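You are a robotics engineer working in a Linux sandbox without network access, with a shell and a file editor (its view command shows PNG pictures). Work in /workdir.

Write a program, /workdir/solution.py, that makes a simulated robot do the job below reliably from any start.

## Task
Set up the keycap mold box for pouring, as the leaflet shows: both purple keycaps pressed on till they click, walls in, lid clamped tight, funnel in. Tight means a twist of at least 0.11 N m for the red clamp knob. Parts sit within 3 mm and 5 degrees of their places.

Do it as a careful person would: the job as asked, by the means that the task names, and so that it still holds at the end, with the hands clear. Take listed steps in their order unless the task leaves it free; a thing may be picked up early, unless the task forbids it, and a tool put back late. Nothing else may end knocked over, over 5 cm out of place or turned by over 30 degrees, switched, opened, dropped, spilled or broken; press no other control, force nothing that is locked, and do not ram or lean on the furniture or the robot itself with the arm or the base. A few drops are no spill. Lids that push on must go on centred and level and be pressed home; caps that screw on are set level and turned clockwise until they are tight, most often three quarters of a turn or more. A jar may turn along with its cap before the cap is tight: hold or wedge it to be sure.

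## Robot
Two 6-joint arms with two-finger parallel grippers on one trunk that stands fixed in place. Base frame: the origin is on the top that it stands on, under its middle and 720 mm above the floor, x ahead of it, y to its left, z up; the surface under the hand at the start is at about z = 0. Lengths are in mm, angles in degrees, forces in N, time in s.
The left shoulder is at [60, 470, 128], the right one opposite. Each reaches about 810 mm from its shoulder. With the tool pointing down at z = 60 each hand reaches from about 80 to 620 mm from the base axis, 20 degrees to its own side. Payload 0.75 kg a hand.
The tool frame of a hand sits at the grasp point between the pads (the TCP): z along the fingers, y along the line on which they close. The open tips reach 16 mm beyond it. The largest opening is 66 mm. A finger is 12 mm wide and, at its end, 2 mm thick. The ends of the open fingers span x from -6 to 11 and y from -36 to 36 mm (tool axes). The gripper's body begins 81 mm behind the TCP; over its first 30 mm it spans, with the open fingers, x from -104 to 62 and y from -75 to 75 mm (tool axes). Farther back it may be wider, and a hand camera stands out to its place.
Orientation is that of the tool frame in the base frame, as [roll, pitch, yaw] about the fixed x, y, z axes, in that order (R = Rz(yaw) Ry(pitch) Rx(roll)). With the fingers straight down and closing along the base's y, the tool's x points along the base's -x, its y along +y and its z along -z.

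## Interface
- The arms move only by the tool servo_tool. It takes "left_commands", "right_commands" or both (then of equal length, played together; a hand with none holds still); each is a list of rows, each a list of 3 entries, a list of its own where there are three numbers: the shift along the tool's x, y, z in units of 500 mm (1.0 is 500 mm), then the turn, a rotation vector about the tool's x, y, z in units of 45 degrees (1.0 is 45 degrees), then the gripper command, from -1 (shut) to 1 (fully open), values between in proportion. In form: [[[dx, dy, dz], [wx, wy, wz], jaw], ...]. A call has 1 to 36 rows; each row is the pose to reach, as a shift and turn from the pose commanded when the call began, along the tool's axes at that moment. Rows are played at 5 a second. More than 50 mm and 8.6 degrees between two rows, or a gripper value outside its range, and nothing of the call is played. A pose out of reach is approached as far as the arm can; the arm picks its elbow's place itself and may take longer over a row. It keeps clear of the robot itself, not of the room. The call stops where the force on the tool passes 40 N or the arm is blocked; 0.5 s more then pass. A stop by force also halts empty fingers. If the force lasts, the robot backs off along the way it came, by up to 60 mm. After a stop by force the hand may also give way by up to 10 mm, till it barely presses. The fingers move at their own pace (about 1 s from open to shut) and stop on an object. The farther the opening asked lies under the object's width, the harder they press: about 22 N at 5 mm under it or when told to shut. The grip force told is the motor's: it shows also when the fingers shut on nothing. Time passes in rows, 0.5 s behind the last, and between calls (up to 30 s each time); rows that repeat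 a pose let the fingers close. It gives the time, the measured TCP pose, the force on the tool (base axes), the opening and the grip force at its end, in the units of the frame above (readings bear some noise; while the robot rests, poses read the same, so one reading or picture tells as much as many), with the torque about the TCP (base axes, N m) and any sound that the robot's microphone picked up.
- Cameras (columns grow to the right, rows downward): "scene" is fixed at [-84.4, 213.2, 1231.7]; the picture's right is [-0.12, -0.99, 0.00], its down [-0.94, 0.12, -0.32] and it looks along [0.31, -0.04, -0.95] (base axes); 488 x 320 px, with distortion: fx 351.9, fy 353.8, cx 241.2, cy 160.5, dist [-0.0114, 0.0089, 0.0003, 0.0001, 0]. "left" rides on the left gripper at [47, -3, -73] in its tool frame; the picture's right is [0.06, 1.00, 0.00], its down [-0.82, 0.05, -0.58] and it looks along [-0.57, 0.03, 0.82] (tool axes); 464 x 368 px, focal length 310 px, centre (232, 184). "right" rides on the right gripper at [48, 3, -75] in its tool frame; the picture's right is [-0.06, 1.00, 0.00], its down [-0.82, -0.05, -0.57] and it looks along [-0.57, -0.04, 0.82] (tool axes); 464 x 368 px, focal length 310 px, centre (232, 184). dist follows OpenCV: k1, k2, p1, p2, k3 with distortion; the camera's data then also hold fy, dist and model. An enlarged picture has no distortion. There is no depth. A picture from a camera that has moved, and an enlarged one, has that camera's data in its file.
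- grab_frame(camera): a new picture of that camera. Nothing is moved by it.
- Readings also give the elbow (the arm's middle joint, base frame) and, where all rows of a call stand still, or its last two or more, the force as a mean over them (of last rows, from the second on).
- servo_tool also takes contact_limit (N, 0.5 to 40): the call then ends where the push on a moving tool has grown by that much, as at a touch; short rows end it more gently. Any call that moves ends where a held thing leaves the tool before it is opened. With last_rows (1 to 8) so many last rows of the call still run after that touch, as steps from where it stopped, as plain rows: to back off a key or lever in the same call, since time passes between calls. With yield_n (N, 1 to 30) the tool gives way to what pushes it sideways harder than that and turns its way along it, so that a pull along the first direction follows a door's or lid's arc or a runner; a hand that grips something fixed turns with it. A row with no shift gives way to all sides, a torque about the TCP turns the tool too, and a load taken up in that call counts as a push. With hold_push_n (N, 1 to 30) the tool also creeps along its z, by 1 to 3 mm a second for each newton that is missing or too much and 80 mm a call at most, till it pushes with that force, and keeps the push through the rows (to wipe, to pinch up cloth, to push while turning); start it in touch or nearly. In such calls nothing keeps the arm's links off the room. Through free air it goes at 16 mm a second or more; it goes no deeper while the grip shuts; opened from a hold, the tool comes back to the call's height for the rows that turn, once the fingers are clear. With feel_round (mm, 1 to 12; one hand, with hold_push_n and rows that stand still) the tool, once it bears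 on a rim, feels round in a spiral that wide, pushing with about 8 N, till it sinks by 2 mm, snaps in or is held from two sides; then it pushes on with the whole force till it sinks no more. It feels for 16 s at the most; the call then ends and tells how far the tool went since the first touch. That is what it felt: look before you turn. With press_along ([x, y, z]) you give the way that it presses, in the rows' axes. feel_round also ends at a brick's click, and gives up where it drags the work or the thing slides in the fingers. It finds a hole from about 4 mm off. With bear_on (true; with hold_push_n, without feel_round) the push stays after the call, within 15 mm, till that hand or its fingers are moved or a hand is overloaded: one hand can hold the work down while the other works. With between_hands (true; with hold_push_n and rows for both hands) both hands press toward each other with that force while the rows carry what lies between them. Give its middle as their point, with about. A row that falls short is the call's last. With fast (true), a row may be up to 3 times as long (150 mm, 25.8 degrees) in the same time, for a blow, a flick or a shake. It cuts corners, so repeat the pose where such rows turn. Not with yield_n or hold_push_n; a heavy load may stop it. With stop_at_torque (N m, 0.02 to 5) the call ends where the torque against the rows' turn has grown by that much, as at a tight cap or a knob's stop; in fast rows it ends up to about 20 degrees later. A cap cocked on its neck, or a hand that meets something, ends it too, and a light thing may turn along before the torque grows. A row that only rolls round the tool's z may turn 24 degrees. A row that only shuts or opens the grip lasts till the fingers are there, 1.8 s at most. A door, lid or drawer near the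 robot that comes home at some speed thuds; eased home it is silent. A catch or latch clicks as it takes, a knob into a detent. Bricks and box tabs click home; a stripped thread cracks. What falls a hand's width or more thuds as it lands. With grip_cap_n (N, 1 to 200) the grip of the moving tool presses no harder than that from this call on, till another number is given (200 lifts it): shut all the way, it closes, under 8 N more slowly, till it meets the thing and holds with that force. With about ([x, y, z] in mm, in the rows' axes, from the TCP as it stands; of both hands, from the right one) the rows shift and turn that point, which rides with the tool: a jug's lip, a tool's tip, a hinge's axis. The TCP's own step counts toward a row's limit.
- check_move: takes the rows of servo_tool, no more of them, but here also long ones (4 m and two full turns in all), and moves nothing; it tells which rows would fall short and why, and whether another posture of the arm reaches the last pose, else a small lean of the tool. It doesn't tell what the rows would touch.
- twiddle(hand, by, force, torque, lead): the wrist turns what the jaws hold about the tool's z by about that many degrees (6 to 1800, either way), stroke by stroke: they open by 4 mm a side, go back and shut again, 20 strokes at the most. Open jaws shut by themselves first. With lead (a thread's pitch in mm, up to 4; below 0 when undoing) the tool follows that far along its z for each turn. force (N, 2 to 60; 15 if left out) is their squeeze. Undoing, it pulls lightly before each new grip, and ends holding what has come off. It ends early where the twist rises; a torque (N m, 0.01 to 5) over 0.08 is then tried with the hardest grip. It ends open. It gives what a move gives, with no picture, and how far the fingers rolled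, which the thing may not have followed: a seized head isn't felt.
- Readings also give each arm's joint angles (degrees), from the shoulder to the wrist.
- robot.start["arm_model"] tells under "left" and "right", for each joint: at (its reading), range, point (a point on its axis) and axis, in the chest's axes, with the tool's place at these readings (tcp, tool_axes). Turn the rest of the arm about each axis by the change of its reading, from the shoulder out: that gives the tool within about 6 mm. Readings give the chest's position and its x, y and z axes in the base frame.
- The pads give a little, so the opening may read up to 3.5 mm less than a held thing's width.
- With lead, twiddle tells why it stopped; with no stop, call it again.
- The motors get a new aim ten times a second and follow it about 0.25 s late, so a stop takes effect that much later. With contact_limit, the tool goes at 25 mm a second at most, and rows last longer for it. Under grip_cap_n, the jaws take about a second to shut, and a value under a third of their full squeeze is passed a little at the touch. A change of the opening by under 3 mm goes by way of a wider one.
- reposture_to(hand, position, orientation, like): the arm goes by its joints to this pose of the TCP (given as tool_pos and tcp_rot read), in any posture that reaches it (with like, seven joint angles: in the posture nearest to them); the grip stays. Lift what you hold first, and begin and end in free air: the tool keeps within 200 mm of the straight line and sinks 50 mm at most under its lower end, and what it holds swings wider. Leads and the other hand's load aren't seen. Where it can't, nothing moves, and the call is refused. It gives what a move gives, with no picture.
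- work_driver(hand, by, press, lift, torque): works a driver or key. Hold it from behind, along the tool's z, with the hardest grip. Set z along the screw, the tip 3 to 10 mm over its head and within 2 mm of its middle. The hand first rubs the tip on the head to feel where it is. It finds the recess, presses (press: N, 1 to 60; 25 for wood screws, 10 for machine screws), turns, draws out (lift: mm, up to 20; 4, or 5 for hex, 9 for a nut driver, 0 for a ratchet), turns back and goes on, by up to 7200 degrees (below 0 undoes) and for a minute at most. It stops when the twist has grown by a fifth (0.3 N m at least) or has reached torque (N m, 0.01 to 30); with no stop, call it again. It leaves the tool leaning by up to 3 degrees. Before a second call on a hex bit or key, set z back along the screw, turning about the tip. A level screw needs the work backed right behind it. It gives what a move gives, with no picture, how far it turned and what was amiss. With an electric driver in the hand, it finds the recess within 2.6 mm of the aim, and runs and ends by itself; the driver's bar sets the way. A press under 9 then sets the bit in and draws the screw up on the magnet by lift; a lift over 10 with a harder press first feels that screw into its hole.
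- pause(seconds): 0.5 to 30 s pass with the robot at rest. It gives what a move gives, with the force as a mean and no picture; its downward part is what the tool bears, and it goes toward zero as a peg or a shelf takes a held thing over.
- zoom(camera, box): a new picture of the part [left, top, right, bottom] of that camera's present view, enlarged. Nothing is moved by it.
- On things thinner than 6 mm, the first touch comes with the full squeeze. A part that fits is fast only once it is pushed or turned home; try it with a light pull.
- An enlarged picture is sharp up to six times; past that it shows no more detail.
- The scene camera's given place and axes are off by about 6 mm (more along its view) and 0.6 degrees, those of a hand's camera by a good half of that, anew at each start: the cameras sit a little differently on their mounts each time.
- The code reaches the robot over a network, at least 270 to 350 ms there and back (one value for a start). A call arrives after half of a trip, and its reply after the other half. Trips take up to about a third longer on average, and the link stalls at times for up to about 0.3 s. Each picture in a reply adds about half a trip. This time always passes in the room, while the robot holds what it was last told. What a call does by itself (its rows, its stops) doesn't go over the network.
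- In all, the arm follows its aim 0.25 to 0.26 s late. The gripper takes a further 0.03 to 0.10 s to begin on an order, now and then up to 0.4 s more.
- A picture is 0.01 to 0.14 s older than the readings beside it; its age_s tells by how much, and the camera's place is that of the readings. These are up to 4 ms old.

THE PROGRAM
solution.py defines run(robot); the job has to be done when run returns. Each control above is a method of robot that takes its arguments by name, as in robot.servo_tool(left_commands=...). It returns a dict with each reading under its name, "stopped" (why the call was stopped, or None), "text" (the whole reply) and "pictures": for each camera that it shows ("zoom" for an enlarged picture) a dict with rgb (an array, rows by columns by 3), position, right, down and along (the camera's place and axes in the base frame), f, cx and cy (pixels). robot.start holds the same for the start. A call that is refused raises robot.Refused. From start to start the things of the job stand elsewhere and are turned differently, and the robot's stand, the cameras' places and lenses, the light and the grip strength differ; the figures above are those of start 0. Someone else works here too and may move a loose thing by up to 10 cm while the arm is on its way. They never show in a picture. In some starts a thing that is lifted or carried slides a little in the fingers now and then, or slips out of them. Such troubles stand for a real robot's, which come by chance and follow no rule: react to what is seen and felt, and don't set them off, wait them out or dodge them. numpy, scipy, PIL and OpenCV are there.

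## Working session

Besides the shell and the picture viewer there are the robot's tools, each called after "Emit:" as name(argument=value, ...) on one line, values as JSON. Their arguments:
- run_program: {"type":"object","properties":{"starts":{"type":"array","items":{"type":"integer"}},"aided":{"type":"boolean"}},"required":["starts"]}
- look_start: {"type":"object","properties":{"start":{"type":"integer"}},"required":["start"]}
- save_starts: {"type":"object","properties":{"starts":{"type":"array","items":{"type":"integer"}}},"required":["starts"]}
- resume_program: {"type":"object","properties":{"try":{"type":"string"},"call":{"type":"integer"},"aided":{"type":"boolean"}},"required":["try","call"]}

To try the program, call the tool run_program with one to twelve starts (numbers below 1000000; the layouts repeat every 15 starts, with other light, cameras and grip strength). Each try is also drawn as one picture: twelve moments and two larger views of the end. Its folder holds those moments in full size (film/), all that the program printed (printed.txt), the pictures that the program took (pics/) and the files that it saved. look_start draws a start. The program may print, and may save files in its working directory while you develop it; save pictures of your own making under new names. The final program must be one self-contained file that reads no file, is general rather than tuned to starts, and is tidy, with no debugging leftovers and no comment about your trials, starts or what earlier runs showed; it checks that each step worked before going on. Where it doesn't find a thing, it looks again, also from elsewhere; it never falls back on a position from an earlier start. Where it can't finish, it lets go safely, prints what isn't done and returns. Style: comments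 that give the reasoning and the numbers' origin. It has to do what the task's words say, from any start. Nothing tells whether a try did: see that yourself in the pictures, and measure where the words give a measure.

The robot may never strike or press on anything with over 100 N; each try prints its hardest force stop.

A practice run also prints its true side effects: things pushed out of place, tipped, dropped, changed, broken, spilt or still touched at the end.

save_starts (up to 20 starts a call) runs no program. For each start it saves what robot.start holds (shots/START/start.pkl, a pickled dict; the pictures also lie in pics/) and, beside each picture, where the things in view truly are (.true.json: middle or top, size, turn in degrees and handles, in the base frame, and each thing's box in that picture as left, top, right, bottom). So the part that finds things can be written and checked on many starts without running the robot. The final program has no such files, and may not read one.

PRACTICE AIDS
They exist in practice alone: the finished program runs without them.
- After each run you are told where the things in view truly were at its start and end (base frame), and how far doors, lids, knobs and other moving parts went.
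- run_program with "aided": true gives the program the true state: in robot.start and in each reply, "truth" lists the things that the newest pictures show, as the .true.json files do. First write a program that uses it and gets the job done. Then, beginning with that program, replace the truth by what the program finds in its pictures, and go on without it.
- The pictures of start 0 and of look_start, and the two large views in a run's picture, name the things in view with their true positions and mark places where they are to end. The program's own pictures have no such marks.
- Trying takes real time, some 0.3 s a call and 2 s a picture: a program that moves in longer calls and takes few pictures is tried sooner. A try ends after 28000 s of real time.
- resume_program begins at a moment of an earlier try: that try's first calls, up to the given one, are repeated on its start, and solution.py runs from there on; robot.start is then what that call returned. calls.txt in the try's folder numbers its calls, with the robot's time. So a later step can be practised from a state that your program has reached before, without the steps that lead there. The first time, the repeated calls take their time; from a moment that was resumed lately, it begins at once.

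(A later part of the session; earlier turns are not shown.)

View /workdir/pics/sheet.png

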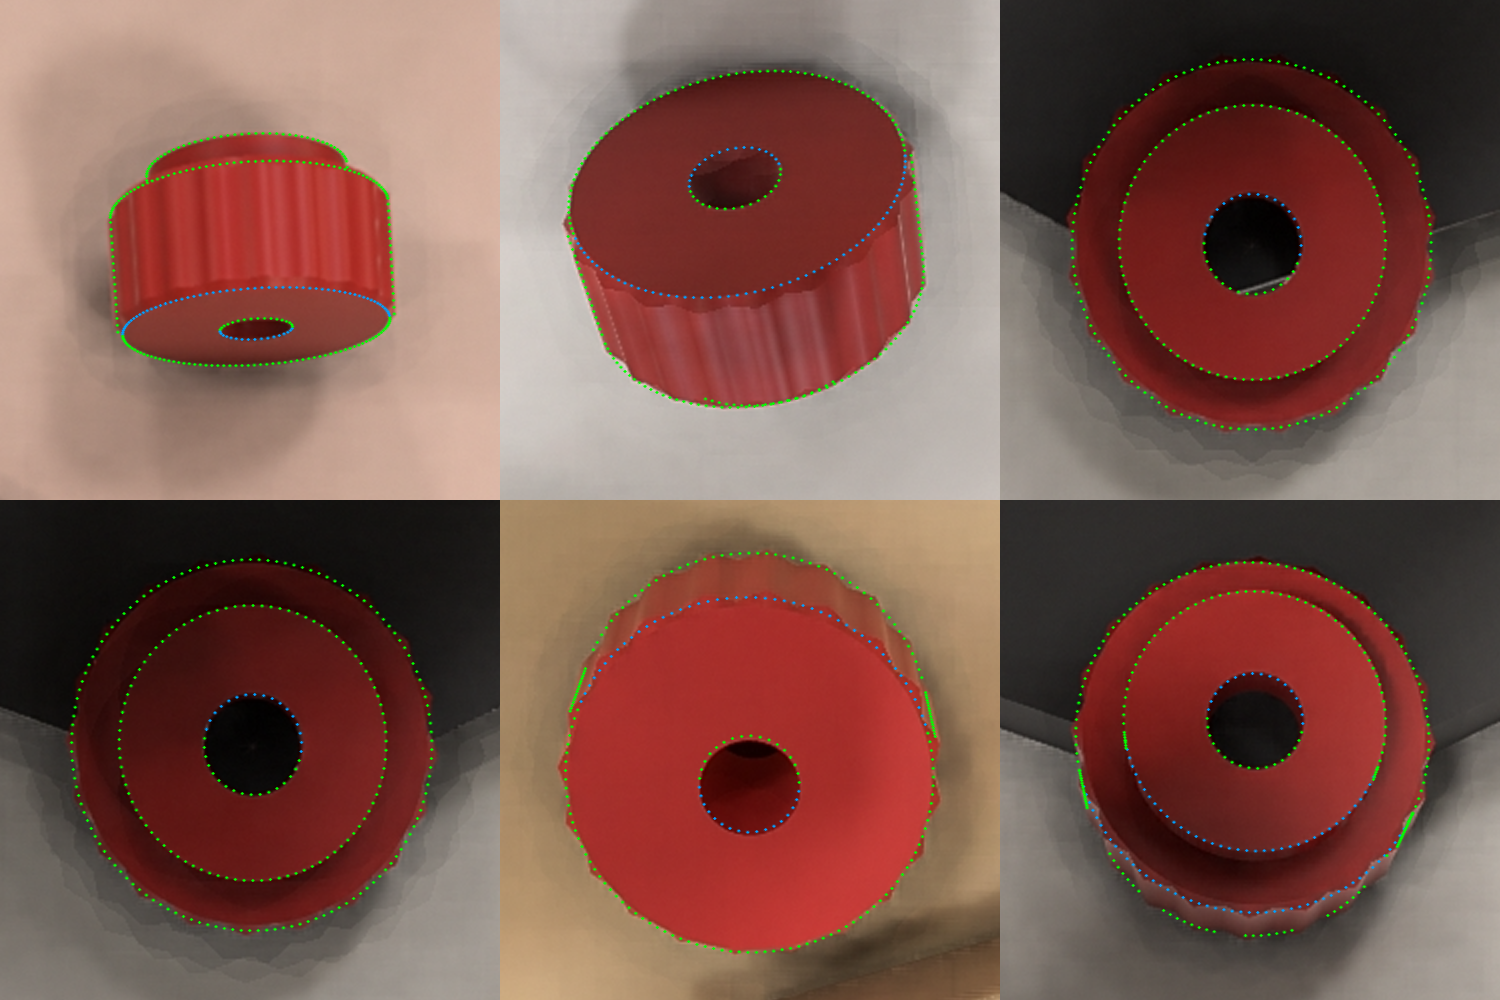

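```bash
cd /workdir/dev; ls; wc -l p*.py rec.py; cat p0_head.py p3_models.py p4a_kinds.py
```

```text
a1.py
a2.py
a3.pkl
a3.py
a3b.py
a3c.py
a4.py
a5.py
a6.py
a7.py
a8.py
a9.py
ba0.py
build.sh
ed.py
exp1.py
exp2.py
exp3.py
exp4.py
exp5.py
exp6.py
exp7.py
exp8.py
exp_common.py
k1.py
kin0.py
lib.py
mkres.py
mock.py
mounts.pkl
n.sh
p0_head.py
p1_geometry.py
p2_shape.py
p3_models.py
p4_fit.py
p4a_kinds.py
p4b_find.py
p5_chain.py
p6_arm.py
p7_bench.py
p8_job.py
p9_job.py
rec.py
res.py
sheet.py
st.py
t1.py
t10.py
t2.py
t20.py
t21.py
t22.py
t3.py
t4.py
t5.py
t6.py
t7.py
t8.py
t9.py
t_base.py
t_base2.py
t_fing.py
t_fing2.py
t_parts.py
t_survey.py
tools.py
z1.py
z2.py
    10 p0_head.py
    97 p1_geometry.py
   149 p2_shape.py
   171 p3_models.py
   194 p4_fit.py
    87 p4a_kinds.py
   126 p4b_find.py
    46 p5_chain.py
   185 p6_arm.py
   382 p7_bench.py
   163 p8_job.py
   530 p9_job.py
    56 rec.py
  2196 total
import collections
import copy
import functools
import itertools

import cv2
import numpy as np
from scipy.optimize import least_squares
from scipy.spatial import ConvexHull
from scipy.spatial.transform import Rotation
# ======================================================================================
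# The kit and the hand. Sizes were measured by fitting these shapes to enlarged pictures.
# A thing's origin is the middle of its underside, x along its length, z up.
# ======================================================================================

PLATE_TOP, PEDESTAL_TOP, POST_TOP, STUD_TOP = 14.0, 17.6, 47.0, 66.0
STUD_X, STEM_X = 68.0, 15.0
WALL_HEIGHT, LID_THICKNESS, KNOB_HEIGHT, FUNNEL_HEIGHT = 34.0, 6.0, 14.0, 42.0
THREAD = 5.85       # a knob slips over its stud till it is this far above the lid; the pitch is 1 mm
BOARD_TOP, RAIL_TOP, BOARD_HALF = 7.0, 15.0, np.array([300.0, 110.0])
RAILS = np.array([203.0, 40.0])     # the middle between the lid's two rails, on the board


def base_shape():
    s = Shape(1.2)
    s.box(81, 44.7, 1.4, PLATE_TOP, bevel=1.3)
    x0, x1, x2, x3 = 36.2, 41.05, 47.0, 51.8    # each post is an L round a small pillar,
    y0, y1, y2, y3 = 16.15, 21.0, 27.0, 31.85   # with a slot 6 wide on two sides of it
    for a in (1, -1):
        s.box(6.4, 6.4, PLATE_TOP - 0.3, PEDESTAL_TOP, at=(a * STEM_X, 0), bevel=0.3, tone=1)
        stud = (a * STUD_X, 0)
        s.lathe([(2.95, PLATE_TOP), (2.95, STUD_TOP - 1)], at=stud)
        s.ring(1.95, STUD_TOP, (0, 1), (1, 1), at=stud)
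        s.ring(2.95, STUD_TOP - 1, (1, 0), (1, 1), at=stud)
        s.ring(2.95, PLATE_TOP, (1, 0), (0, -1), at=stud)
        for b in (1, -1):
            for plan in ([(x3, y3), (x0, y3), (x0, y2), (x1, y2), (x1, y1), (x2, y1), (x2, y0), (x3, y0)],
                         [(x0, y0), (x1, y0), (x1, y1), (x0, y1)]):
                plan = [(a * x, b * y) for x, y in plan][::a * b]
                s.prism([(x, y, PLATE_TOP) for x, y in plan], [(x, y, POST_TOP) for x, y in plan],
                        tone=-1, convex=False)
            for xa, xb, ya, yb in ((x0, x1, y0, y1), (x0, x3, y2, y3), (x2, x3, y0, y3), (x1, x3, y1, y3)):
                s.block((a * xa, b * ya, PLATE_TOP), (a * xb, b * yb, POST_TOP))
    return s


def keycap_shape():
    s = Shape(0.5)
    s.prism(rectangle(8.95, 8.95, 0), rectangle(7.65, 7.65, 8.4))
    s.ring(6.15, 8.4, (1, 0.3), (0, -1))
    slopes = np.radians([0, 22.5, 45, 67.5, 89])
    s.lathe(np.c_[6.15 * np.cos(slopes), 8.4 + 6.35 * np.sin(slopes)])
    return s


def wall_shape(length):
    s = Shape(2.0, least=20)
    s.prism(rectangle(length / 2, 2.5, 0), rectangle(length / 2, 2.5, WALL_HEIGHT - 1.2),
            rectangle(length / 2 - 1.2, 1.3, WALL_HEIGHT))
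    return s


def lid_shape():
    s = Shape(1.0)
    s.box(79.4, 28.2, 0, LID_THICKNESS, bevel=0.3)
    for x, radius in ((STUD_X, 3.3), (-STUD_X, 3.3), (30, 1.4), (-30, 1.4), (0, 6.65)):
        s.ring(radius, LID_THICKNESS, (0, 1), (-1, 0), at=(x, 0))
    return s


def knob_shape():
    s = Shape(0.6, rough=0.5)       # its side is fluted
    s.lathe([(12.65, 1.8), (12.65, KNOB_HEIGHT - 0.6)])
    s.block((-7, -7, 0), (7, 7, 1.8))       # the collar that it stands on
    s.ring(12.6, 1.8, (1, 0), (0, -1))
    s.ring(12.5, KNOB_HEIGHT, (1, 0), (0, 1))
    s.ring(3.4, KNOB_HEIGHT, (0, 1), (-1, 0))
    return s


def knob_room():
    """All that a knob takes up on its way down the thread, without edges."""
    s = Shape()
    s.solid(np.vstack([knob_shape().corners + height * EZ for height in (0, THREAD)]))
    return s


def funnel_shape():
    s = Shape(0.8)
    s.lathe([(5.2, 0), (5.2, 11)])
    s.lathe([(12, 11), (12, 13), (21, 30), (21, FUNNEL_HEIGHT)], solid=False)
    section = [(4.2, 11), (12, 11), (12, 13), (21, 30), (21, FUNNEL_HEIGHT), (20.3, FUNNEL_HEIGHT), (4.2, 15)]
    for start in range(0, 360, 30):         # the bowl is hollow, so it is made of wedges
        s.solid(np.array([apply(turn(EZ, start + side), (r, 0, z)) for side in (0, 30) for r, z in section]))
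    s.ring(5.2, 0, (1, 0), (0, -1))
    s.ring(12, 11, (1, 0), (0, -1))
    s.ring(4, 15, (-1, 0), (-1, 1))
    s.ring(21, 30, (1, 0), (1, -0.5))
    s.ring(21, FUNNEL_HEIGHT, (1, 0), (0, 1))
    s.ring(19.5, FUNNEL_HEIGHT, (0, 1), (-1, 0))
    return s


def board_shape():
    """The kit's board, with the walls' two racks, the lid's two rails and the funnel's ring."""
    s = Shape(3.0)
    s.box(*BOARD_HALF, 0, BOARD_TOP)
    for y in (5, 60):
        for side in (1, -1):
            s.box(81, 3.5, BOARD_TOP, 17, at=(-197, y + 6.5 * side))
    for x in (-42, 42):
        s.box(4, 40, BOARD_TOP, RAIL_TOP, at=RAILS + (x, 0))
    s.lathe([(17, BOARD_TOP), (17, 21)], at=(263, -60))
    s.ring(17, 21, (1, 0), (0, 1), at=(263, -60))
    return s


def leaflet_shape():
    """A sheet that leans back on its stand, facing -y: its outline, its grid and its dark last panel."""
    s = Shape(4.0)
    face = shift(y=-96) @ turn(EX, 62)
    strokes = [((x, 0), (x, 302)) for x in (-210, 210)] + [((-210, y), (210, y)) for y in (0, 302)]
    strokes += [((x, 9), (x, 275)) for x in (-201, -67, 67, 201)] + [((-201, y), (201, y)) for y in (9, 98, 186, 275)]
    strokes += [((x, 12), (x, 82)) for x in (73, 196)] + [((73, y), (196, y)) for y in (12, 82)]
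    for a, b in strokes:
        s.edge(apply(face, (*a, 0)), apply(face, (*b, 0)), face[:3, 2], face[:3, 2])
    s.solid(np.array([(x, y, z) for x in (-210, 210) for y, z in ((-95, 0), (47, 266), (97, 0))], float))
    return s


def trunk_shape():
    """The robot's mast, which leans back, and the feet of its arms, in the base frame."""
    s = Shape()
    s.lathe([(55, 0), (55, 60)])
    s.lathe([(38, 60), (38, 110)])
    s.solid(np.array([apply(turn(EZ, a), (26, 0, 0)) + end
                      for a in range(0, 360, 45) for end in ((0, 0, 90), (-170, 0, 560))]))
    for y in (470, -470):
        s.lathe([(104, 0), (104, 19)], at=(60, y))
        s.lathe([(76, 19), (76, 190)], at=(60, y))
    return s


OPEN = 66.0
# A finger from its tip back: z, least and most x, and its inner and outer face beyond the jaws' gap.
FINGER = [(16, -1.8, 8.0, 0.0, 1.8), (-40, -22.4, 19.6, 5.7, 26.4), (-48, -26, 28.5, 5.4, 42), (-81, -32, 28.5, 5.4, 42)]
TIP_X, TIP_Z = 3.1, 16.0


@functools.lru_cache(maxsize=None)
def hand_shape(opening):
    """The hand in its tool frame, with those edges of the fingers that its own camera sees sharply."""
    s = Shape(0.7)
    for side in (1, -1):
        def at(x, beyond, z):
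            return x, side * (opening / 2 + beyond), z
        s.edge(at(7.93, -0.03, 16), at(-1.72, -0.06, 16), EZ, -side * EY, tone=-1)
        s.edge(at(-1.72, -0.06, 16), at(-18.67, 4.68, -30), (-1, 0, 0.3), -side * EY, tone=-1)
        s.edge(at(8.1, 1.76, 16), at(14.29, 15.41, -15), (1, 0, 0.2), (-0.2, side, 0.4), tone=-1)
        for pair in zip(FINGER, FINGER[1:]):
            s.solid(np.array([at(x, beyond, row[0]) for row in pair for x in row[1:3] for beyond in row[3:]]))
    return s


@functools.lru_cache(maxsize=None)
def finger_points(opening):
    """Points along the fingers' edges, closest together at the tips."""
    z, *bounds = np.array(FINGER, float)[::-1].T
    points = []
    for level in [*range(16, -24, -2), *range(-24, -81, -4)]:
        x0, x1, inner, outer = (np.interp(level, z, bound) for bound in bounds)
        points += itertools.product(np.linspace(x0, x1, 5 if level == TIP_Z else 2),
                                    [side * (opening / 2 + beyond) for side in (1, -1) for beyond in (inner, outer)], [level])
    return np.array(points, float)


# The gripper's body as the task gives it, continued up to the wrist, and room for the camera.
BODY_POINTS = np.array([*itertools.product(np.linspace(-104, 62, 12), np.linspace(-75, 75, 11), [-81]),
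                        *itertools.product(np.linspace(-104, 62, 6), np.linspace(-75, 75, 6), [-111]),
                        *itertools.product(np.linspace(-60, 60, 4), np.linspace(-60, 60, 4), [-160, -220]),
                        *itertools.product([35, 60], [-15, 15], [-68])], float)
# ======================================================================================
# The kinds of parts: how each looks, may lie and may be held, and where it goes
# ======================================================================================

Rest = collections.namedtuple("Rest", "attitude period")            # a way to lie; it repeats every `period` of yaw
Grasp = collections.namedtuple("Grasp", "pose width cost direct")   # the tool's pose in the part's frame


def grasps(point, width, bites, leans, closing=EY, approach=-EZ, direct=True, price=0.0):
    """Grasps whose fingertips end a bite beyond a point. A lean below zero lowers the camera's side.

    Only direct ones are fit for putting the part in; the others serve to set a fallen part upright.
    """
    found = []
    for lean, bite in itertools.product(leans, bites):
        along = apply(turn(closing, lean), approach)
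        tool = pose(np.c_[np.cross(closing, along), closing, along], point) @ shift(-TIP_X, 0, bite - TIP_Z)
        cost = price + ((abs(lean) / 15) ** 1.5 if direct else 3) + 0.6 * (bites[0] - bite)
        found.append(Grasp(tool, width, cost, direct))
    return found


class Kind:
    """`twins` are the turns that leave a part the same. `entry` is how far above its place it first
    meets what it goes into, and `seat` how far above its place pressing alone brings it."""

    def __init__(self, name, shape, paint, twins, rests, holds, places, entry, seat=0.0):
        self.name, self.shape, self.paint, self.grasps = name, shape, paint, holds
        self.places, self.entry, self.seat = places, entry, seat
        self.rests = [Rest(*rest) for rest in rests]
        self.twins = [turn(EZ, 360 * k / twins) for k in range(twins)]
        self.round = twins > 4
        corners = shape.corners
        self.middle = (corners.min(0) + corners.max(0)) / 2
        self.radius = np.linalg.norm(corners - self.middle, axis=1).max()

    def attitudes(self, rest, step):
        return [turn(EZ, yaw) @ rest.attitude for yaw in range(0, rest.period, step)]

    def levelled(self, T):
        """The resting attitude that is nearest to a pose."""
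        if self.round:
            attitudes = [turn(EZ, heading(T[:3, 2]) + 90) @ rest.attitude for rest in self.rests]
            return min(attitudes, key=lambda attitude: angle(attitude[:3, 2], T[:3, 2]))
        ups = [T[:3, :3] @ (rest.attitude @ twin)[2, :3] for rest in self.rests for twin in self.twins]
        return swing(max(ups, key=lambda up: up[2]), EZ) @ pose(T[:3, :3])

    def resting(self, attitude, point):
        """The pose of a part that rests at the height of a point, with its middle over it."""
        lowest = apply(attitude, self.shape.corners)[:, 2].min() - self.shape.corners[:, 2].min()
        return shift(*(point - np.r_[apply(attitude, self.middle)[:2], lowest])) @ attitude


UPRIGHT = np.eye(4)
LEANS = (-36, -24, -12, 0, 12, 24, 36)
STEEP = (-84, -66, -48, 48, 66, 84)
LID_LEVEL = PLATE_TOP + WALL_HEIGHT
LID_TOP = LID_LEVEL + LID_THICKNESS
SLOT_DEPTH = POST_TOP - PLATE_TOP


def wall_grasps(length, off_middle):
    return grasps((-off_middle, 0, 25), 5, (3, 1), LEANS)


# The angles of the rests are those at which two points of the shape touch the table.
KEYCAP = Kind("keycap", keycap_shape(), Paint(272, 18, 0.22), 4,
              [(UPRIGHT, 90), (turn(EX, 98.8), 360), (turn(EX, 131), 360)],
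              grasps((0, 0, 5), 16.5, (2.5, 1, -0.5), LEANS)
              + [grasp for x in (4, -4) for grasp in grasps((x, 0, 5), 16.5, (2.5, 1), LEANS[1:-1], price=2.5)]
              + grasps((0, 0, 5), 16.5, (2.5, 0), STEEP + (-126, -105, 105, 126), direct=False),
              [shift(x, 0, 18.5) for x in (STEM_X, -STEM_X)], 4)
# The long wall is held 8 mm off its middle, so that the hand's camera sees both its ends.
LONG_WALL = Kind("long wall", wall_shape(81), Paint(163, 16, 0.22), 2, [(UPRIGHT, 180), (turn(EX, 90), 360)],
                 wall_grasps(81, 8), [shift(0, y, PLATE_TOP) for y in (24, -24)], SLOT_DEPTH)
SHORT_WALL = Kind("short wall", wall_shape(41), Paint(22, 5.5, 0.58), 2, [(UPRIGHT, 180), (turn(EX, 90), 360)],
                  wall_grasps(41, 0), [shift(x, 0, PLATE_TOP) @ turn(EZ, 90) for x in (44, -44)], SLOT_DEPTH)
LID = Kind("lid", lid_shape(), None, 2, [(UPRIGHT, 180)],
           grasps((0, 0, 3), 56.4, (2, 0.5, -1), LEANS),
           [shift(z=LID_LEVEL)], STUD_TOP - LID_LEVEL)
KNOB = Kind("knob", knob_shape(), Paint(2, 7, 0.38), 24, [(UPRIGHT, 1), (turn(EX, 90), 180)],
            grasps((0, 0, 7), 25.5, (3, 1), LEANS) + grasps((0, 0, 7), 25.5, (3,), STEEP, direct=False),
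            [shift(x, 0, LID_TOP) for x in (STUD_X, -STUD_X)], STUD_TOP - LID_TOP, seat=THREAD)
FUNNEL = Kind("funnel", funnel_shape(), Paint(44, 7, 0.52), 24, [(UPRIGHT, 1), (turn(EX, 63), 360)],
              grasps((0, 0, 36.5), 42, (4,), (-48, *LEANS, 48)) + grasps((0, 0, 36.5), 42, (4,), STEEP, direct=False),
              [shift(z=LID_TOP - 11)], 11)
KINDS = [KEYCAP, LONG_WALL, SHORT_WALL, LID, KNOB, FUNNEL]      # in the leaflet's order
```

```bash
cd /workdir/dev; cat p9_job.py
```

```text
# ======================================================================================
# The job
# ======================================================================================

# Where a part is aimed at in one try after another, along and across the fingers' gap. The slots
# and holes forgive about 1.2 mm, and a picture tells the first of these two ways less well.
AIMS = [(0, 0), (0, 0), (1.8, 0), (-1.8, 0), (0, 1.4), (0, -1.4), (3.6, 0), (-3.6, 0)]
TIGHT = 0.21        # N m as read: the 0.11 asked for, and up to 0.1 of the wrist's friction and noise
NEARLY_DOWN = 1850  # degrees of a knob, which then has 0.7 mm of its thread left


def blocked(arm):
    """Whether something holds the hand up. In free air it stays within 1.3 mm of its goal and reads up to 6 N."""
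    return arm.pose[2, 3] - arm.goal[2, 3] > 2.3 and arm.push > 7


class Job(Planner):
    def __init__(self, robot):
        super().__init__(robot)
        self.lost = None        # where a part left the fingers that hasn't been seen since
        self.tried = []         # where parts were when the hands set out to take them
        self.turned = [0, 0]    # how far each knob has been screwed on, in degrees

    # ---------------------------------------------------------------- taking a part

    def find(self, kind):
        """The handiest loose part of a kind. If none is known, look from ever more places."""
        def known():
            return [thing for thing in self.loose if thing.kind is kind]

        def bother(thing):
            failures = sum(norm(thing.middle - point) < 30 for point in self.tried)
            return norm(thing.middle - self.mold.middle) + 300 * failures + 1000 * (thing.score < 0.2)

        near = self.mold.middle
        if self.lost is not None:
            near, self.lost = self.lost * (1, 1, 0), None
            self.loose = [thing for thing in self.loose if thing.kind is not kind]
            self.notice(kind, self.overview())
            for picture in self.views(near, 1, 260):
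                seen = self.notice(kind, picture)
                show(picture, [one.solid for one in seen], "where lost")
        if not known():
            self.notice(kind, self.overview())
        # At 290 mm a hand's camera sees 430 by 340 mm, so these views overlap by half.
        grid = np.array(list(itertools.product((110, 280, 450), range(-250, 600, 165), [10])))
        for point in sorted(grid, key=lambda point: norm(point - near)):
            if not known():
                for picture in self.views(point, 1, 290):
                    seen = self.notice(kind, picture)
                    show(picture, [one.solid for one in seen], "sweep")
        if not known():
            raise Trouble(f"no {kind.name} is to be seen")
        thing = min(known(), key=bother)
        self.tried.append(thing.middle)
        return thing

    def notice_anew(self, thing, picture):
        """The part as a picture shows it, however it lies now, or None. Someone may have moved it."""
        self.loose.remove(thing)
        if thing.kind is LID:
            seen = [thing] * self.locate(thing, picture)
            self.loose += seen
        else:
            seen = self.notice(thing.kind, picture)
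        show(picture, [one.solid for one in seen] + [self.board.solid], f"{thing.kind.name} {[round(one.score, 2) for one in seen]}")
        return min(seen, key=lambda one: norm(one.middle - thing.middle), default=None)

    def find_again(self, thing, picture):
        """Find a part anew in a hand's picture, and in an enlarged one if it doesn't plainly stand upright."""
        board = self.board
        board.pose = flat(fit(board.shape, board.pose, picture, 8, (4, 4, 0.5, 0.1, 0.1, 0.6), others=[self.mold.solid]).pose)
        found = self.notice_anew(thing, picture)
        if found and (found.score < 0.7 or tilt(found.pose) > 8):
            picture = picture.arm.look_at(found.corners, 40)
            found = self.notice_anew(found, picture)
        if not found:
            self.mirages.append(thing)
            raise Trouble(f"the {thing.kind.name} isn't where it was")
        self.settle(found, picture, 3)
        return found

    def get_over(self, thing, place):
        """Bring a hand over a part, planning anew with each look at it. Gives the part and the plan."""
        plan = self.plan(thing, place)
        if plan is None:        # a closer look may show that it lies otherwise
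            for picture in self.views(thing.middle, 3):
                thing = self.find_again(thing, picture)
                if plan := self.plan(thing, place, picture.arm):
                    break
        for _ in range(4):
            if plan is None:
                break
            arm, before = plan.arm, thing.middle
            self.use(arm)
            arm.jaw = OPEN
            self.travel(arm, drawn_back(plan.pick))
            thing = self.find_again(thing, arm.look())
            plan = self.plan(thing, place, arm)
            if plan and plan.arm is arm and norm(thing.middle - before) < 30:
                return thing, plan
        raise Trouble(f"no grasp takes the {thing.kind.name} to its place")

    def pick(self, thing, place):
        """Take a part up, in a grasp that brings it to its place or on its way there. Gives the arm."""
        thing, plan = self.get_over(thing, place)
        kind, arm, grasp = thing.kind, plan.arm, plan.grasp
        arm.jaw = plan.opening
        self.travel(arm, drawn_back(plan.pick))
        arm.move(plan.pick @ shift(z=-32))
        arm.set_jaw(plan.opening)
        picture = arm.look_at(thing.corners, 30)
        self.settle(thing, picture, 4)
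        show(picture, [thing.solid], f"close {thing.score:.2f}")
        if thing.score < 0.75:
            thing = self.find_again(thing, picture)
        T = min((thing.pose @ twin @ grasp.pose for twin in kind.twins), key=lambda T: apart(T, plan.pick)[1])
        note("pick", kind.name, arm.side, round(plan.cost, 1), "score", thing.score, "lean", 180 - tilt(T), "tilt", tilt(thing.pose), "height", self.height(thing), d6(T, plan.pick))
        truth(thing, arm)
        distance, turned = apart(T, plan.pick)
        if thing.score < 0.45 or distance > 10 or turned > 18:
            raise Trouble(f"the {kind.name} doesn't lie as it seemed")
        for deeper in (0, 2.5):
            arm.approach(T @ shift(z=deeper), -32 * T[:3, 2], stay=True)
            note("  at", d6(arm.pose, T))
            arm.set_jaw(0)
            note("  grip", arm.opening, arm.reply[arm.side + "_grip_force"], d6(arm.pose, T))
            # A keycap narrows upward, so under 15.6 mm the fingers hold it so high up that it slips out easily.
            if deeper or kind is not KEYCAP or not 11 < arm.opening < 15.6:
                break
            arm.set_jaw(plan.opening)
        # The pads give, so the opening reads up to 3.5 mm less than the part's width.
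        if not -3.6 < arm.opening - grasp.width < 2:
            raise Trouble(f"the fingers didn't close on the {kind.name} as they should")
        self.loose.remove(thing)
        arm.grasp, arm.source = grasp, T @ inv(grasp.pose)
        held = inv(arm.pose) @ arm.source
        held[1, 3] = inv(grasp.pose)[1, 3]      # the fingers centre the part between them
        arm.load = Thing(kind.shape, held, kind)
        arm.move(shift(z=14) @ T, 5)
        arm.move(shift(z=60) @ T, 15)
        if not self.see_load(arm, arm.look_at(apply(arm.pose, arm.load.corners), 40)):
            self.set_down(arm, T)
            raise Trouble(f"the {kind.name} wasn't in the fingers as it should be")
        self.tried.pop()
        self.failed.clear()
        return arm

    @staticmethod
    def check_grip(arm):
        if arm.opening < 2:     # the thinnest part is 5 mm
            raise Trouble(f"the {arm.load.kind.name} has slipped out of the fingers")

    def see_load(self, arm, picture):
        """Find how the part sits in the fingers. Tells whether it was found.

        A picture tells depth poorly, so the part counts as being where it was gripped, unless it fits
        clearly better slid along the pads or turned between them.
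        """
        self.check_grip(arm)
        load, view = arm.load, picture.seen_from(arm.pose)
        best = fit(load.shape, load.anchor, view, 3, (0.7, 0.3, 0.4, 0.5, 0.5, 1), load.kind.paint)
        note("  in hand", round(best.score, 2), best.count, d6(best.pose, load.anchor), "opening", arm.opening)
        if best.score < 0.85:
            pads = shift(TIP_X, 0, TIP_Z - 4)
            starts = [shift(x, 0, z) @ pads @ turn(EY, turned) @ inv(pads) @ load.anchor
                      for x in (0, -7, 7) for z in (0, 6) for turned in range(-45, 46, 15)]
            moved = best_of(fit(load.shape, start, view, 5, (4, 0.4, 5, 0.7, 8, 1.5), load.kind.paint) for start in starts)
            note("  slid?", round(moved.score, 2), moved.count, d6(moved.pose, load.anchor))
            if moved.score > max(best.score + 0.08, 0.5):
                best, load.anchor = moved, moved.pose
        show(picture, [(load.shape, arm.pose @ best.pose)], f"held {best.score:.2f}")
        truth(load, arm, self.mold, best.pose)
        if best.score > 0.4:
            load.pose = best.pose
        return best.score > 0.4

    # ---------------------------------------------------------------- letting go of it

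    def let_go(self, arm):
        """Ease the press, open the fingers a little and draw them back."""
        arm.go_on(shift(z=-0.5) @ arm.pose, step=4)
        arm.load = None
        arm.set_jaw(min(arm.grasp.width + RELEASE, OPEN))
        self.withdraw(arm)

    @staticmethod
    def withdraw(arm):
        T = arm.pose
        arm.move(T @ shift(z=-15), 5)
        arm.move(drawn_back(T), 15)

    def set_down(self, arm, T):
        """Lower the held part till it touches, which should be near the tool pose T, and let go of it."""
        arm.approach(shift(z=6) @ T, 18 * EZ)
        for height in range(2, -9, -2):
            arm.go_on(shift(z=height) @ T)
            if blocked(arm):
                break
        self.check_grip(arm)
        self.loose.append(Thing(arm.load.shape, arm.pose @ arm.load.pose, arm.load.kind))
        note("  set down at", height)
        truth(self.loose[-1], arm)
        self.let_go(arm)

    def put_aside(self, arm, place):
        """Set the held part down on a free spot, so that it can be taken anew."""
        station = self.station_for(arm, place)
        note("station", station[:3, 3], tilt(station), station is arm.source)
        self.travel(arm, above(station @ inv(arm.load.pose), apply(station, arm.load.shape.corners)[:, 2].min()))
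        self.see_load(arm, arm.look())
        self.set_down(arm, station @ inv(arm.load.pose))

    # ---------------------------------------------------------------- putting it in

    def see_both(self, arm):
        """Find the held part and the mold in one picture, so that the arm's errors drop out."""
        picture = arm.look()
        self.see_load(arm, picture)
        before = self.mold.pose
        if not self.locate(self.mold, picture, [(arm.load.shape, arm.pose @ arm.load.pose)]):
            self.rise(arm)
            self.seek_mold()
            raise Trouble("the mold wasn't where it had been")
        if apart(self.mold.pose, before)[0] > 20:
            raise Trouble("the mold has been moved")

    def tool_at(self, arm, place, height):
        """The tool's pose that holds the part this far above a place."""
        return self.mold.pose @ shift(z=height) @ place @ inv(arm.load.pose)

    def miss(self, arm, place):
        """How far the held part is beside a place, at the worst end of its foot, and how far above it."""
        kind = arm.load.kind
        foot = kind.shape.corners[kind.shape.corners[:, 2] < 1] * (not kind.round)
        off = apply(inv(self.mold.pose) @ arm.pose @ arm.load.pose, foot) - apply(place, foot)
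        return np.linalg.norm(off[:, :2], axis=1).max(), off[:, 2].mean()

    def line_up(self, arm, place):
        """Bring the held part just above where it goes in."""
        kind = arm.load.kind
        T = above(self.tool_at(arm, place, 0), self.mold.pose[2, 3] + place[2, 3])
        if kind is LID:     # it hides the mold, so the look is taken from beside it
            T = max((shift(z=up) @ T @ shift(y=y) for y in (85, -85) for up in (20, 0)),
                    key=lambda P: min(arm.room(P), self.clearance(P, OPEN, load=arm.load), 8))
        self.travel(arm, T)
        self.see_both(arm)
        for _ in range(3):
            arm.approach(self.tool_at(arm, place, kind.entry + 4), 18 * self.mold.pose[:3, 2])
            if kind is not LID:
                self.see_both(arm)
            note("  lined up", np.array(self.miss(arm, place)))
            if self.miss(arm, place)[0] < 0.9:
                break

    def press(self, arm, place, height, circle=0.0):
        """Lower the held part to a height, after circling there if asked. Tells whether something holds it up."""
        around = [apply(turn(EZ, a), circle * EX) for a in range(0, 720, 45) if circle]
        feet = apply(self.mold.pose @ shift(z=height) @ place, around + [0 * EX])
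        # The tool keeps its attitude: a degree's turn back through the joints' slack would put it 3 mm off.
        attitude = arm.goal[:3, :3]
        arm.go_on(*[pose(attitude, foot - attitude @ arm.load.pose[:3, 3]) for foot in feet])
        note("  down", height, circle, blocked(arm), np.array(self.miss(arm, place)), arm.reply[arm.side + "_wrist_force"])
        if circle or blocked(arm): truth(arm.load, arm, self.mold)
        self.check_grip(arm)
        return blocked(arm)

    def push_home(self, arm, place):
        """Lower the held part into its place. Tells whether it got there."""
        kind = arm.load.kind
        if kind is KEYCAP:      # it clicks at 12 to 20 N
            arm.clicked = False
            for height in range(-3, -25, -3):
                self.press(arm, place, height)
                if arm.clicked or arm.push > 24:
                    break
            return arm.clicked
        # In short steps at first, as a wall that catches at one end turns in the fingers at about 7 N.
        entered = max(kind.entry - 11, kind.seat + 2)
        for height in np.r_[np.arange(kind.entry - 2, entered, -2), np.arange(kind.seat - 5, entered, 5)[::-1]]:
            if (self.press(arm, place, height) and self.miss(arm, place)[1] > kind.seat + 1.5
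                    and self.press(arm, place, height, circle=2.5)):
                break
        # The heights are known to about 2 mm, so a part that stops over 3 mm high is caught on something.
        reached = self.miss(arm, place)[1]
        if reached > kind.seat + 3.2:
            return False
        if not blocked(arm):
            self.press(arm, place, reached - 5)
        return True

    def insert(self, arm, place):
        """Put the held part into its place and let go of it. Tells whether that could be done in this grasp."""
        kind = arm.load.kind
        for aside in AIMS:
            twin = self.place_options(arm, kind, arm.load.pose, arm.grasp.width, self.mold.pose @ place, lenient=1.5)[1]
            if twin is None or not arm.grasp.direct:
                break
            aim = place @ twin @ shift(*aside)
            self.line_up(arm, aim)
            if self.push_home(arm, aim):
                self.let_go(arm)
                return True
            arm.move(self.tool_at(arm, aim, kind.entry + 15), 5)
        return False

    def height_in_place(self, kind, place, picture):
        """How far above its place a picture shows a part, or None if it doesn't show it there."""
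        expected = shift(z=kind.seat / 2) @ place
        if not self.locate(self.mold, picture, [(kind.shape, self.mold.pose @ expected)]):
            return None
        in_front = [] if kind is KNOB else [(self.mold.shape, np.eye(4))]
        part = fit(kind.shape, expected, picture.seen_from(self.mold.pose), 4, (0.5, 0.5, 4, 1, 1, 1), kind.paint, in_front)
        note("  in place", round(part.score, 2), part.count, d6(part.pose, place))
        show(picture, [(kind.shape, self.mold.pose @ part.pose)], "after")
        off = difference(part.pose, place)
        return off[2] if part.score > 0.5 and norm(off[:2]) < 2.5 and tilt(part.pose) < 4 else None

    def seen_below(self, height, kind, place, arm=None):
        """Whether a part is seen in its place and lower than a height, by an arm that is there or from other sides."""
        if arm is not None:
            arm.set_jaw(OPEN)
        for picture in itertools.chain([arm.look()] if arm else [], self.views(apply(self.mold.pose, place[:3, 3]), 2)):
            seen = self.height_in_place(kind, place, picture)
            if seen is not None and seen < height:
                return True
        return False

    def bring(self, kind, place):
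        """Bring a part into its place, from wherever it is now. It may have to be set down on the way."""
        for _ in range(5):
            arm = next((arm for arm in self.arms if arm.load is not None), None)
            if arm is None:
                # What slipped out over the mold may have fallen into place; a keycap has to click, though.
                near = self.lost is not None and norm(self.lost - self.mold.middle) < 150
                if near and kind is not KEYCAP and self.seen_below(kind.seat + 2.5, kind, place):
                    self.lost = None
                    return
                arm = self.pick(self.find(kind), place)
            self.use(arm)
            if not self.insert(arm, place):
                self.put_aside(arm, place)
                continue
            self.lost = self.mold.middle
            if not self.seen_below(kind.seat + 2.5, kind, place, arm):
                break
            self.lost = None
            return
        raise Trouble(f"the {kind.name} doesn't get into its place")

    # ---------------------------------------------------------------- screwing the knobs down

    def over_knob(self, knob):
        """The tool's pose, with its axis on the stud, in which the fingertips reach 7 mm down a knob's side."""
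        height = max(THREAD - self.turned[knob] / 360, 0)
        return self.mold.pose @ KNOB.places[knob] @ shift(z=height + KNOB_HEIGHT - 7 + TIP_Z) @ turn(EY, 180)

    def get_over_knob(self, knob):
        """Bring a hand over a knob and look at it. Gives the arm and the rolls of the wrist that it may take."""
        T = self.over_knob(knob)
        arm, rolls = max(((arm, self.roll_range(arm, T)) for arm in self.arms),
                         key=lambda choice: len(choice[1]) + min(choice[0].room(T), 10) - apart(choice[0].pose, T)[0] / 40)
        if len(rolls) < 8:
            raise Trouble("there is no room to turn the knob")
        # The camera looks along the tool's -x, and should have the rest of the mold in view.
        view = max((arm.rolled(T, roll) for roll in rolls), key=lambda P: P[:3, 0] @ (T[:3, 3] - self.mold.middle))
        self.use(arm)
        arm.jaw = OPEN
        self.travel(arm, drawn_back(view))
        height = self.height_in_place(KNOB, KNOB.places[knob], arm.look())
        note("  knob", knob, arm.side, rolls[0], rolls[-1], height, self.turned)
        if height is None or apart(T, self.over_knob(knob))[0] > 20:
            self.seek_mold()
            raise Trouble("the knob wasn't where it had been")
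        if height > max(THREAD - self.turned[knob] / 360, 0) + 3:      # it has not followed the fingers
            self.turned[knob] = 360 * max(THREAD - height, 0)
        return arm, rolls

    def grip_knob(self, arm, knob, roll, depth):
        """Grip a knob with the wrist rolled back, and bear down on it so that the mold doesn't turn along."""
        arm.jaw = KNOB_OPENING
        arm.roll(arm.joints[5] - roll, 23)
        T = arm.rolled(self.over_knob(knob), roll)
        if apart(arm.pose, T)[0] > 2:
            arm.approach(T, 22 * EZ, stay=True)
        arm.set_jaw(0)
        note("  gripped", arm.opening, d6(arm.pose, T))
        if abs(arm.opening - 24.5) > 3:
            raise Trouble("the fingers didn't close on the knob as they should")
        arm.goal = arm.pose
        if depth:
            arm.go_on(shift(z=-depth) @ arm.goal)

    @staticmethod
    def release_knob(arm, depth):
        if depth:
            arm.go_on(shift(z=depth) @ arm.goal)
        arm.set_jaw(KNOB_OPENING)

    def spin(self, knob, limit):
        """Turn a knob on by up to three turns, to `limit` degrees in all at the most. Tells whether it resisted."""
        arm, rolls = self.get_over_knob(knob)
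        free = True
        for _ in range(min(6, int(np.ceil(950 / (rolls[-1] - rolls[0]))))):
            stroke = min(rolls[-1] - rolls[0], limit - self.turned[knob])
            if not free or stroke < 10:
                break
            # A push is needed only to catch the thread, and when the knob is about to get tight.
            depth = 0 if 0 < self.turned[knob] < NEARLY_DOWN - 10 else 3
            self.grip_knob(arm, knob, rolls[-1], depth)
            start = arm.joints[5]
            free = arm.roll(stroke, 10 if depth else 12, stop_at_torque=0.12)
            self.turned[knob] += start - arm.joints[5]
            note("  stroke", start - arm.joints[5], free, arm.twist, arm.opening, arm.push)
            truth(Thing(KNOB.shape, shift(z=TIP_Z + 7) @ turn(EY, 180), KNOB), arm, self.mold)
            self.release_knob(arm, depth * free)
        self.withdraw(arm)
        return not free

    def wrench(self, knob):
        """Turn a knob on in steps of 2 degrees, till two readings show that it is tight. Tells whether they did."""
        arm, rolls = self.get_over_knob(knob)
        self.grip_knob(arm, knob, np.clip(arm.joints[5], rolls[0] + 35, rolls[-1]), 4)
        start, readings = arm.joints[5], 0
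        for _ in range(16):
            if readings < 2:
                arm.roll(2, 2)
                readings += arm.twist > TIGHT
                note("  fine", arm.twist, arm.aim[5] - arm.joints[5], arm.push)
        self.turned[knob] += start - arm.joints[5]
        truth(Thing(KNOB.shape, shift(z=TIP_Z + 7) @ turn(EY, 180), KNOB), arm, self.mold)
        self.release_knob(arm, 4)
        self.withdraw(arm)
        return readings == 2

    def run_down(self, knob):
        """Screw a knob on till it is just above the lid."""
        for _ in range(10):
            if self.turned[knob] > NEARLY_DOWN - 10 or (self.spin(knob, NEARLY_DOWN) and self.wrench(knob)):
                return
        raise Trouble("the knob doesn't go down its thread")

    def tighten(self, knob, resists):
        """Screw a knob down till it is tight, and see that it is on the lid then."""
        for _ in range(8):
            if (resists or self.spin(knob, np.inf)) and self.wrench(knob):
                if not self.seen_below(2.5, KNOB, KNOB.places[knob]):
                    raise Trouble("the knob is stiff, but not down on the lid")
                return
            resists = False
        raise Trouble("the knob doesn't get tight")

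    def clamp(self):
        """Tighten the knobs in turn, so that the lid stays level. The second may ease the first, which is tried again."""
        for knob in (0, 1):
            self.persist(3, self.run_down, knob)
        for knob, resists in ((0, False), (1, False), (0, True)):
            self.persist(3, self.tighten, knob, resists)

    # ---------------------------------------------------------------- going on when a step fails

    def rise(self, arm):
        """Bring a hand, with what it holds, up to where it is clear of everything."""
        if arm.load is not None:
            low = apply(arm.pose, arm.load.corners)[:, 2].min()
            if low < CLEAR_HEIGHT - 10:
                arm.move(above(arm.pose, low), 8)
        elif arm.pose[2, 3] < CLEAR_HEIGHT + TIP_Z - 5:
            self.withdraw(arm)

    def recover(self):
        """Find out whether a part is still held, free an empty hand and raise both."""
        for arm in self.arms:
            if arm.load is not None:
                arm.set_jaw(0)
                if arm.opening < 2:
                    self.lost, arm.load = arm.pose[:3, 3], None
            else:
                self.failed.append(arm.pose)
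            if arm.load is None and arm.jaw == 0:
                arm.set_jaw(min(arm.opening + RELEASE, OPEN))
            self.rise(arm)

    def persist(self, tries, step, *arguments):
        """Try a step till it works."""
        for attempt in range(tries):
            self.ways = None
            try:
                if attempt:
                    self.recover()
                return step(*arguments)
            except (Trouble, self.robot.Refused) as error:
                reason = str(error)
                note("TROUBLE", reason)
                print("!", reason[:90], end="; ")
                dump(self)
        raise Trouble(reason)

    def install(self, kind, place):
        note("=====", kind.name)
        self.persist(8, self.bring, kind, place)
        self.mold.shape.add(knob_room() if kind is KNOB else kind.shape, place)
        self.fitted.append((kind, place))

    def leave(self):
        """Set down what is still held, and draw both arms back."""
        self.recover()
        for arm in self.arms:
            if arm.load is not None:
                self.put_aside(arm, arm.load.kind.places[0])
            self.park(arm)


def work(robot):
    job = Job(robot)
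    steps = [(f"{kind.name} in place", functools.partial(job.install, kind, place))
             for kind in KINDS for place in kind.places]
    steps.insert(-1, ("knobs tight", job.clamp))
    try:
        job.persist(3, job.get_ready)
        while steps:
            steps[0][1]()
            del steps[0]
        print("The mold box is ready for pouring.")
    except Trouble as trouble:
        print(f"Stopped, as {trouble}. Not done:", ", ".join(name for name, _ in steps))
    try:
        job.persist(3, job.leave)
    except Trouble as trouble:
        print(f"The arms are not drawn back, as {trouble}.")
```

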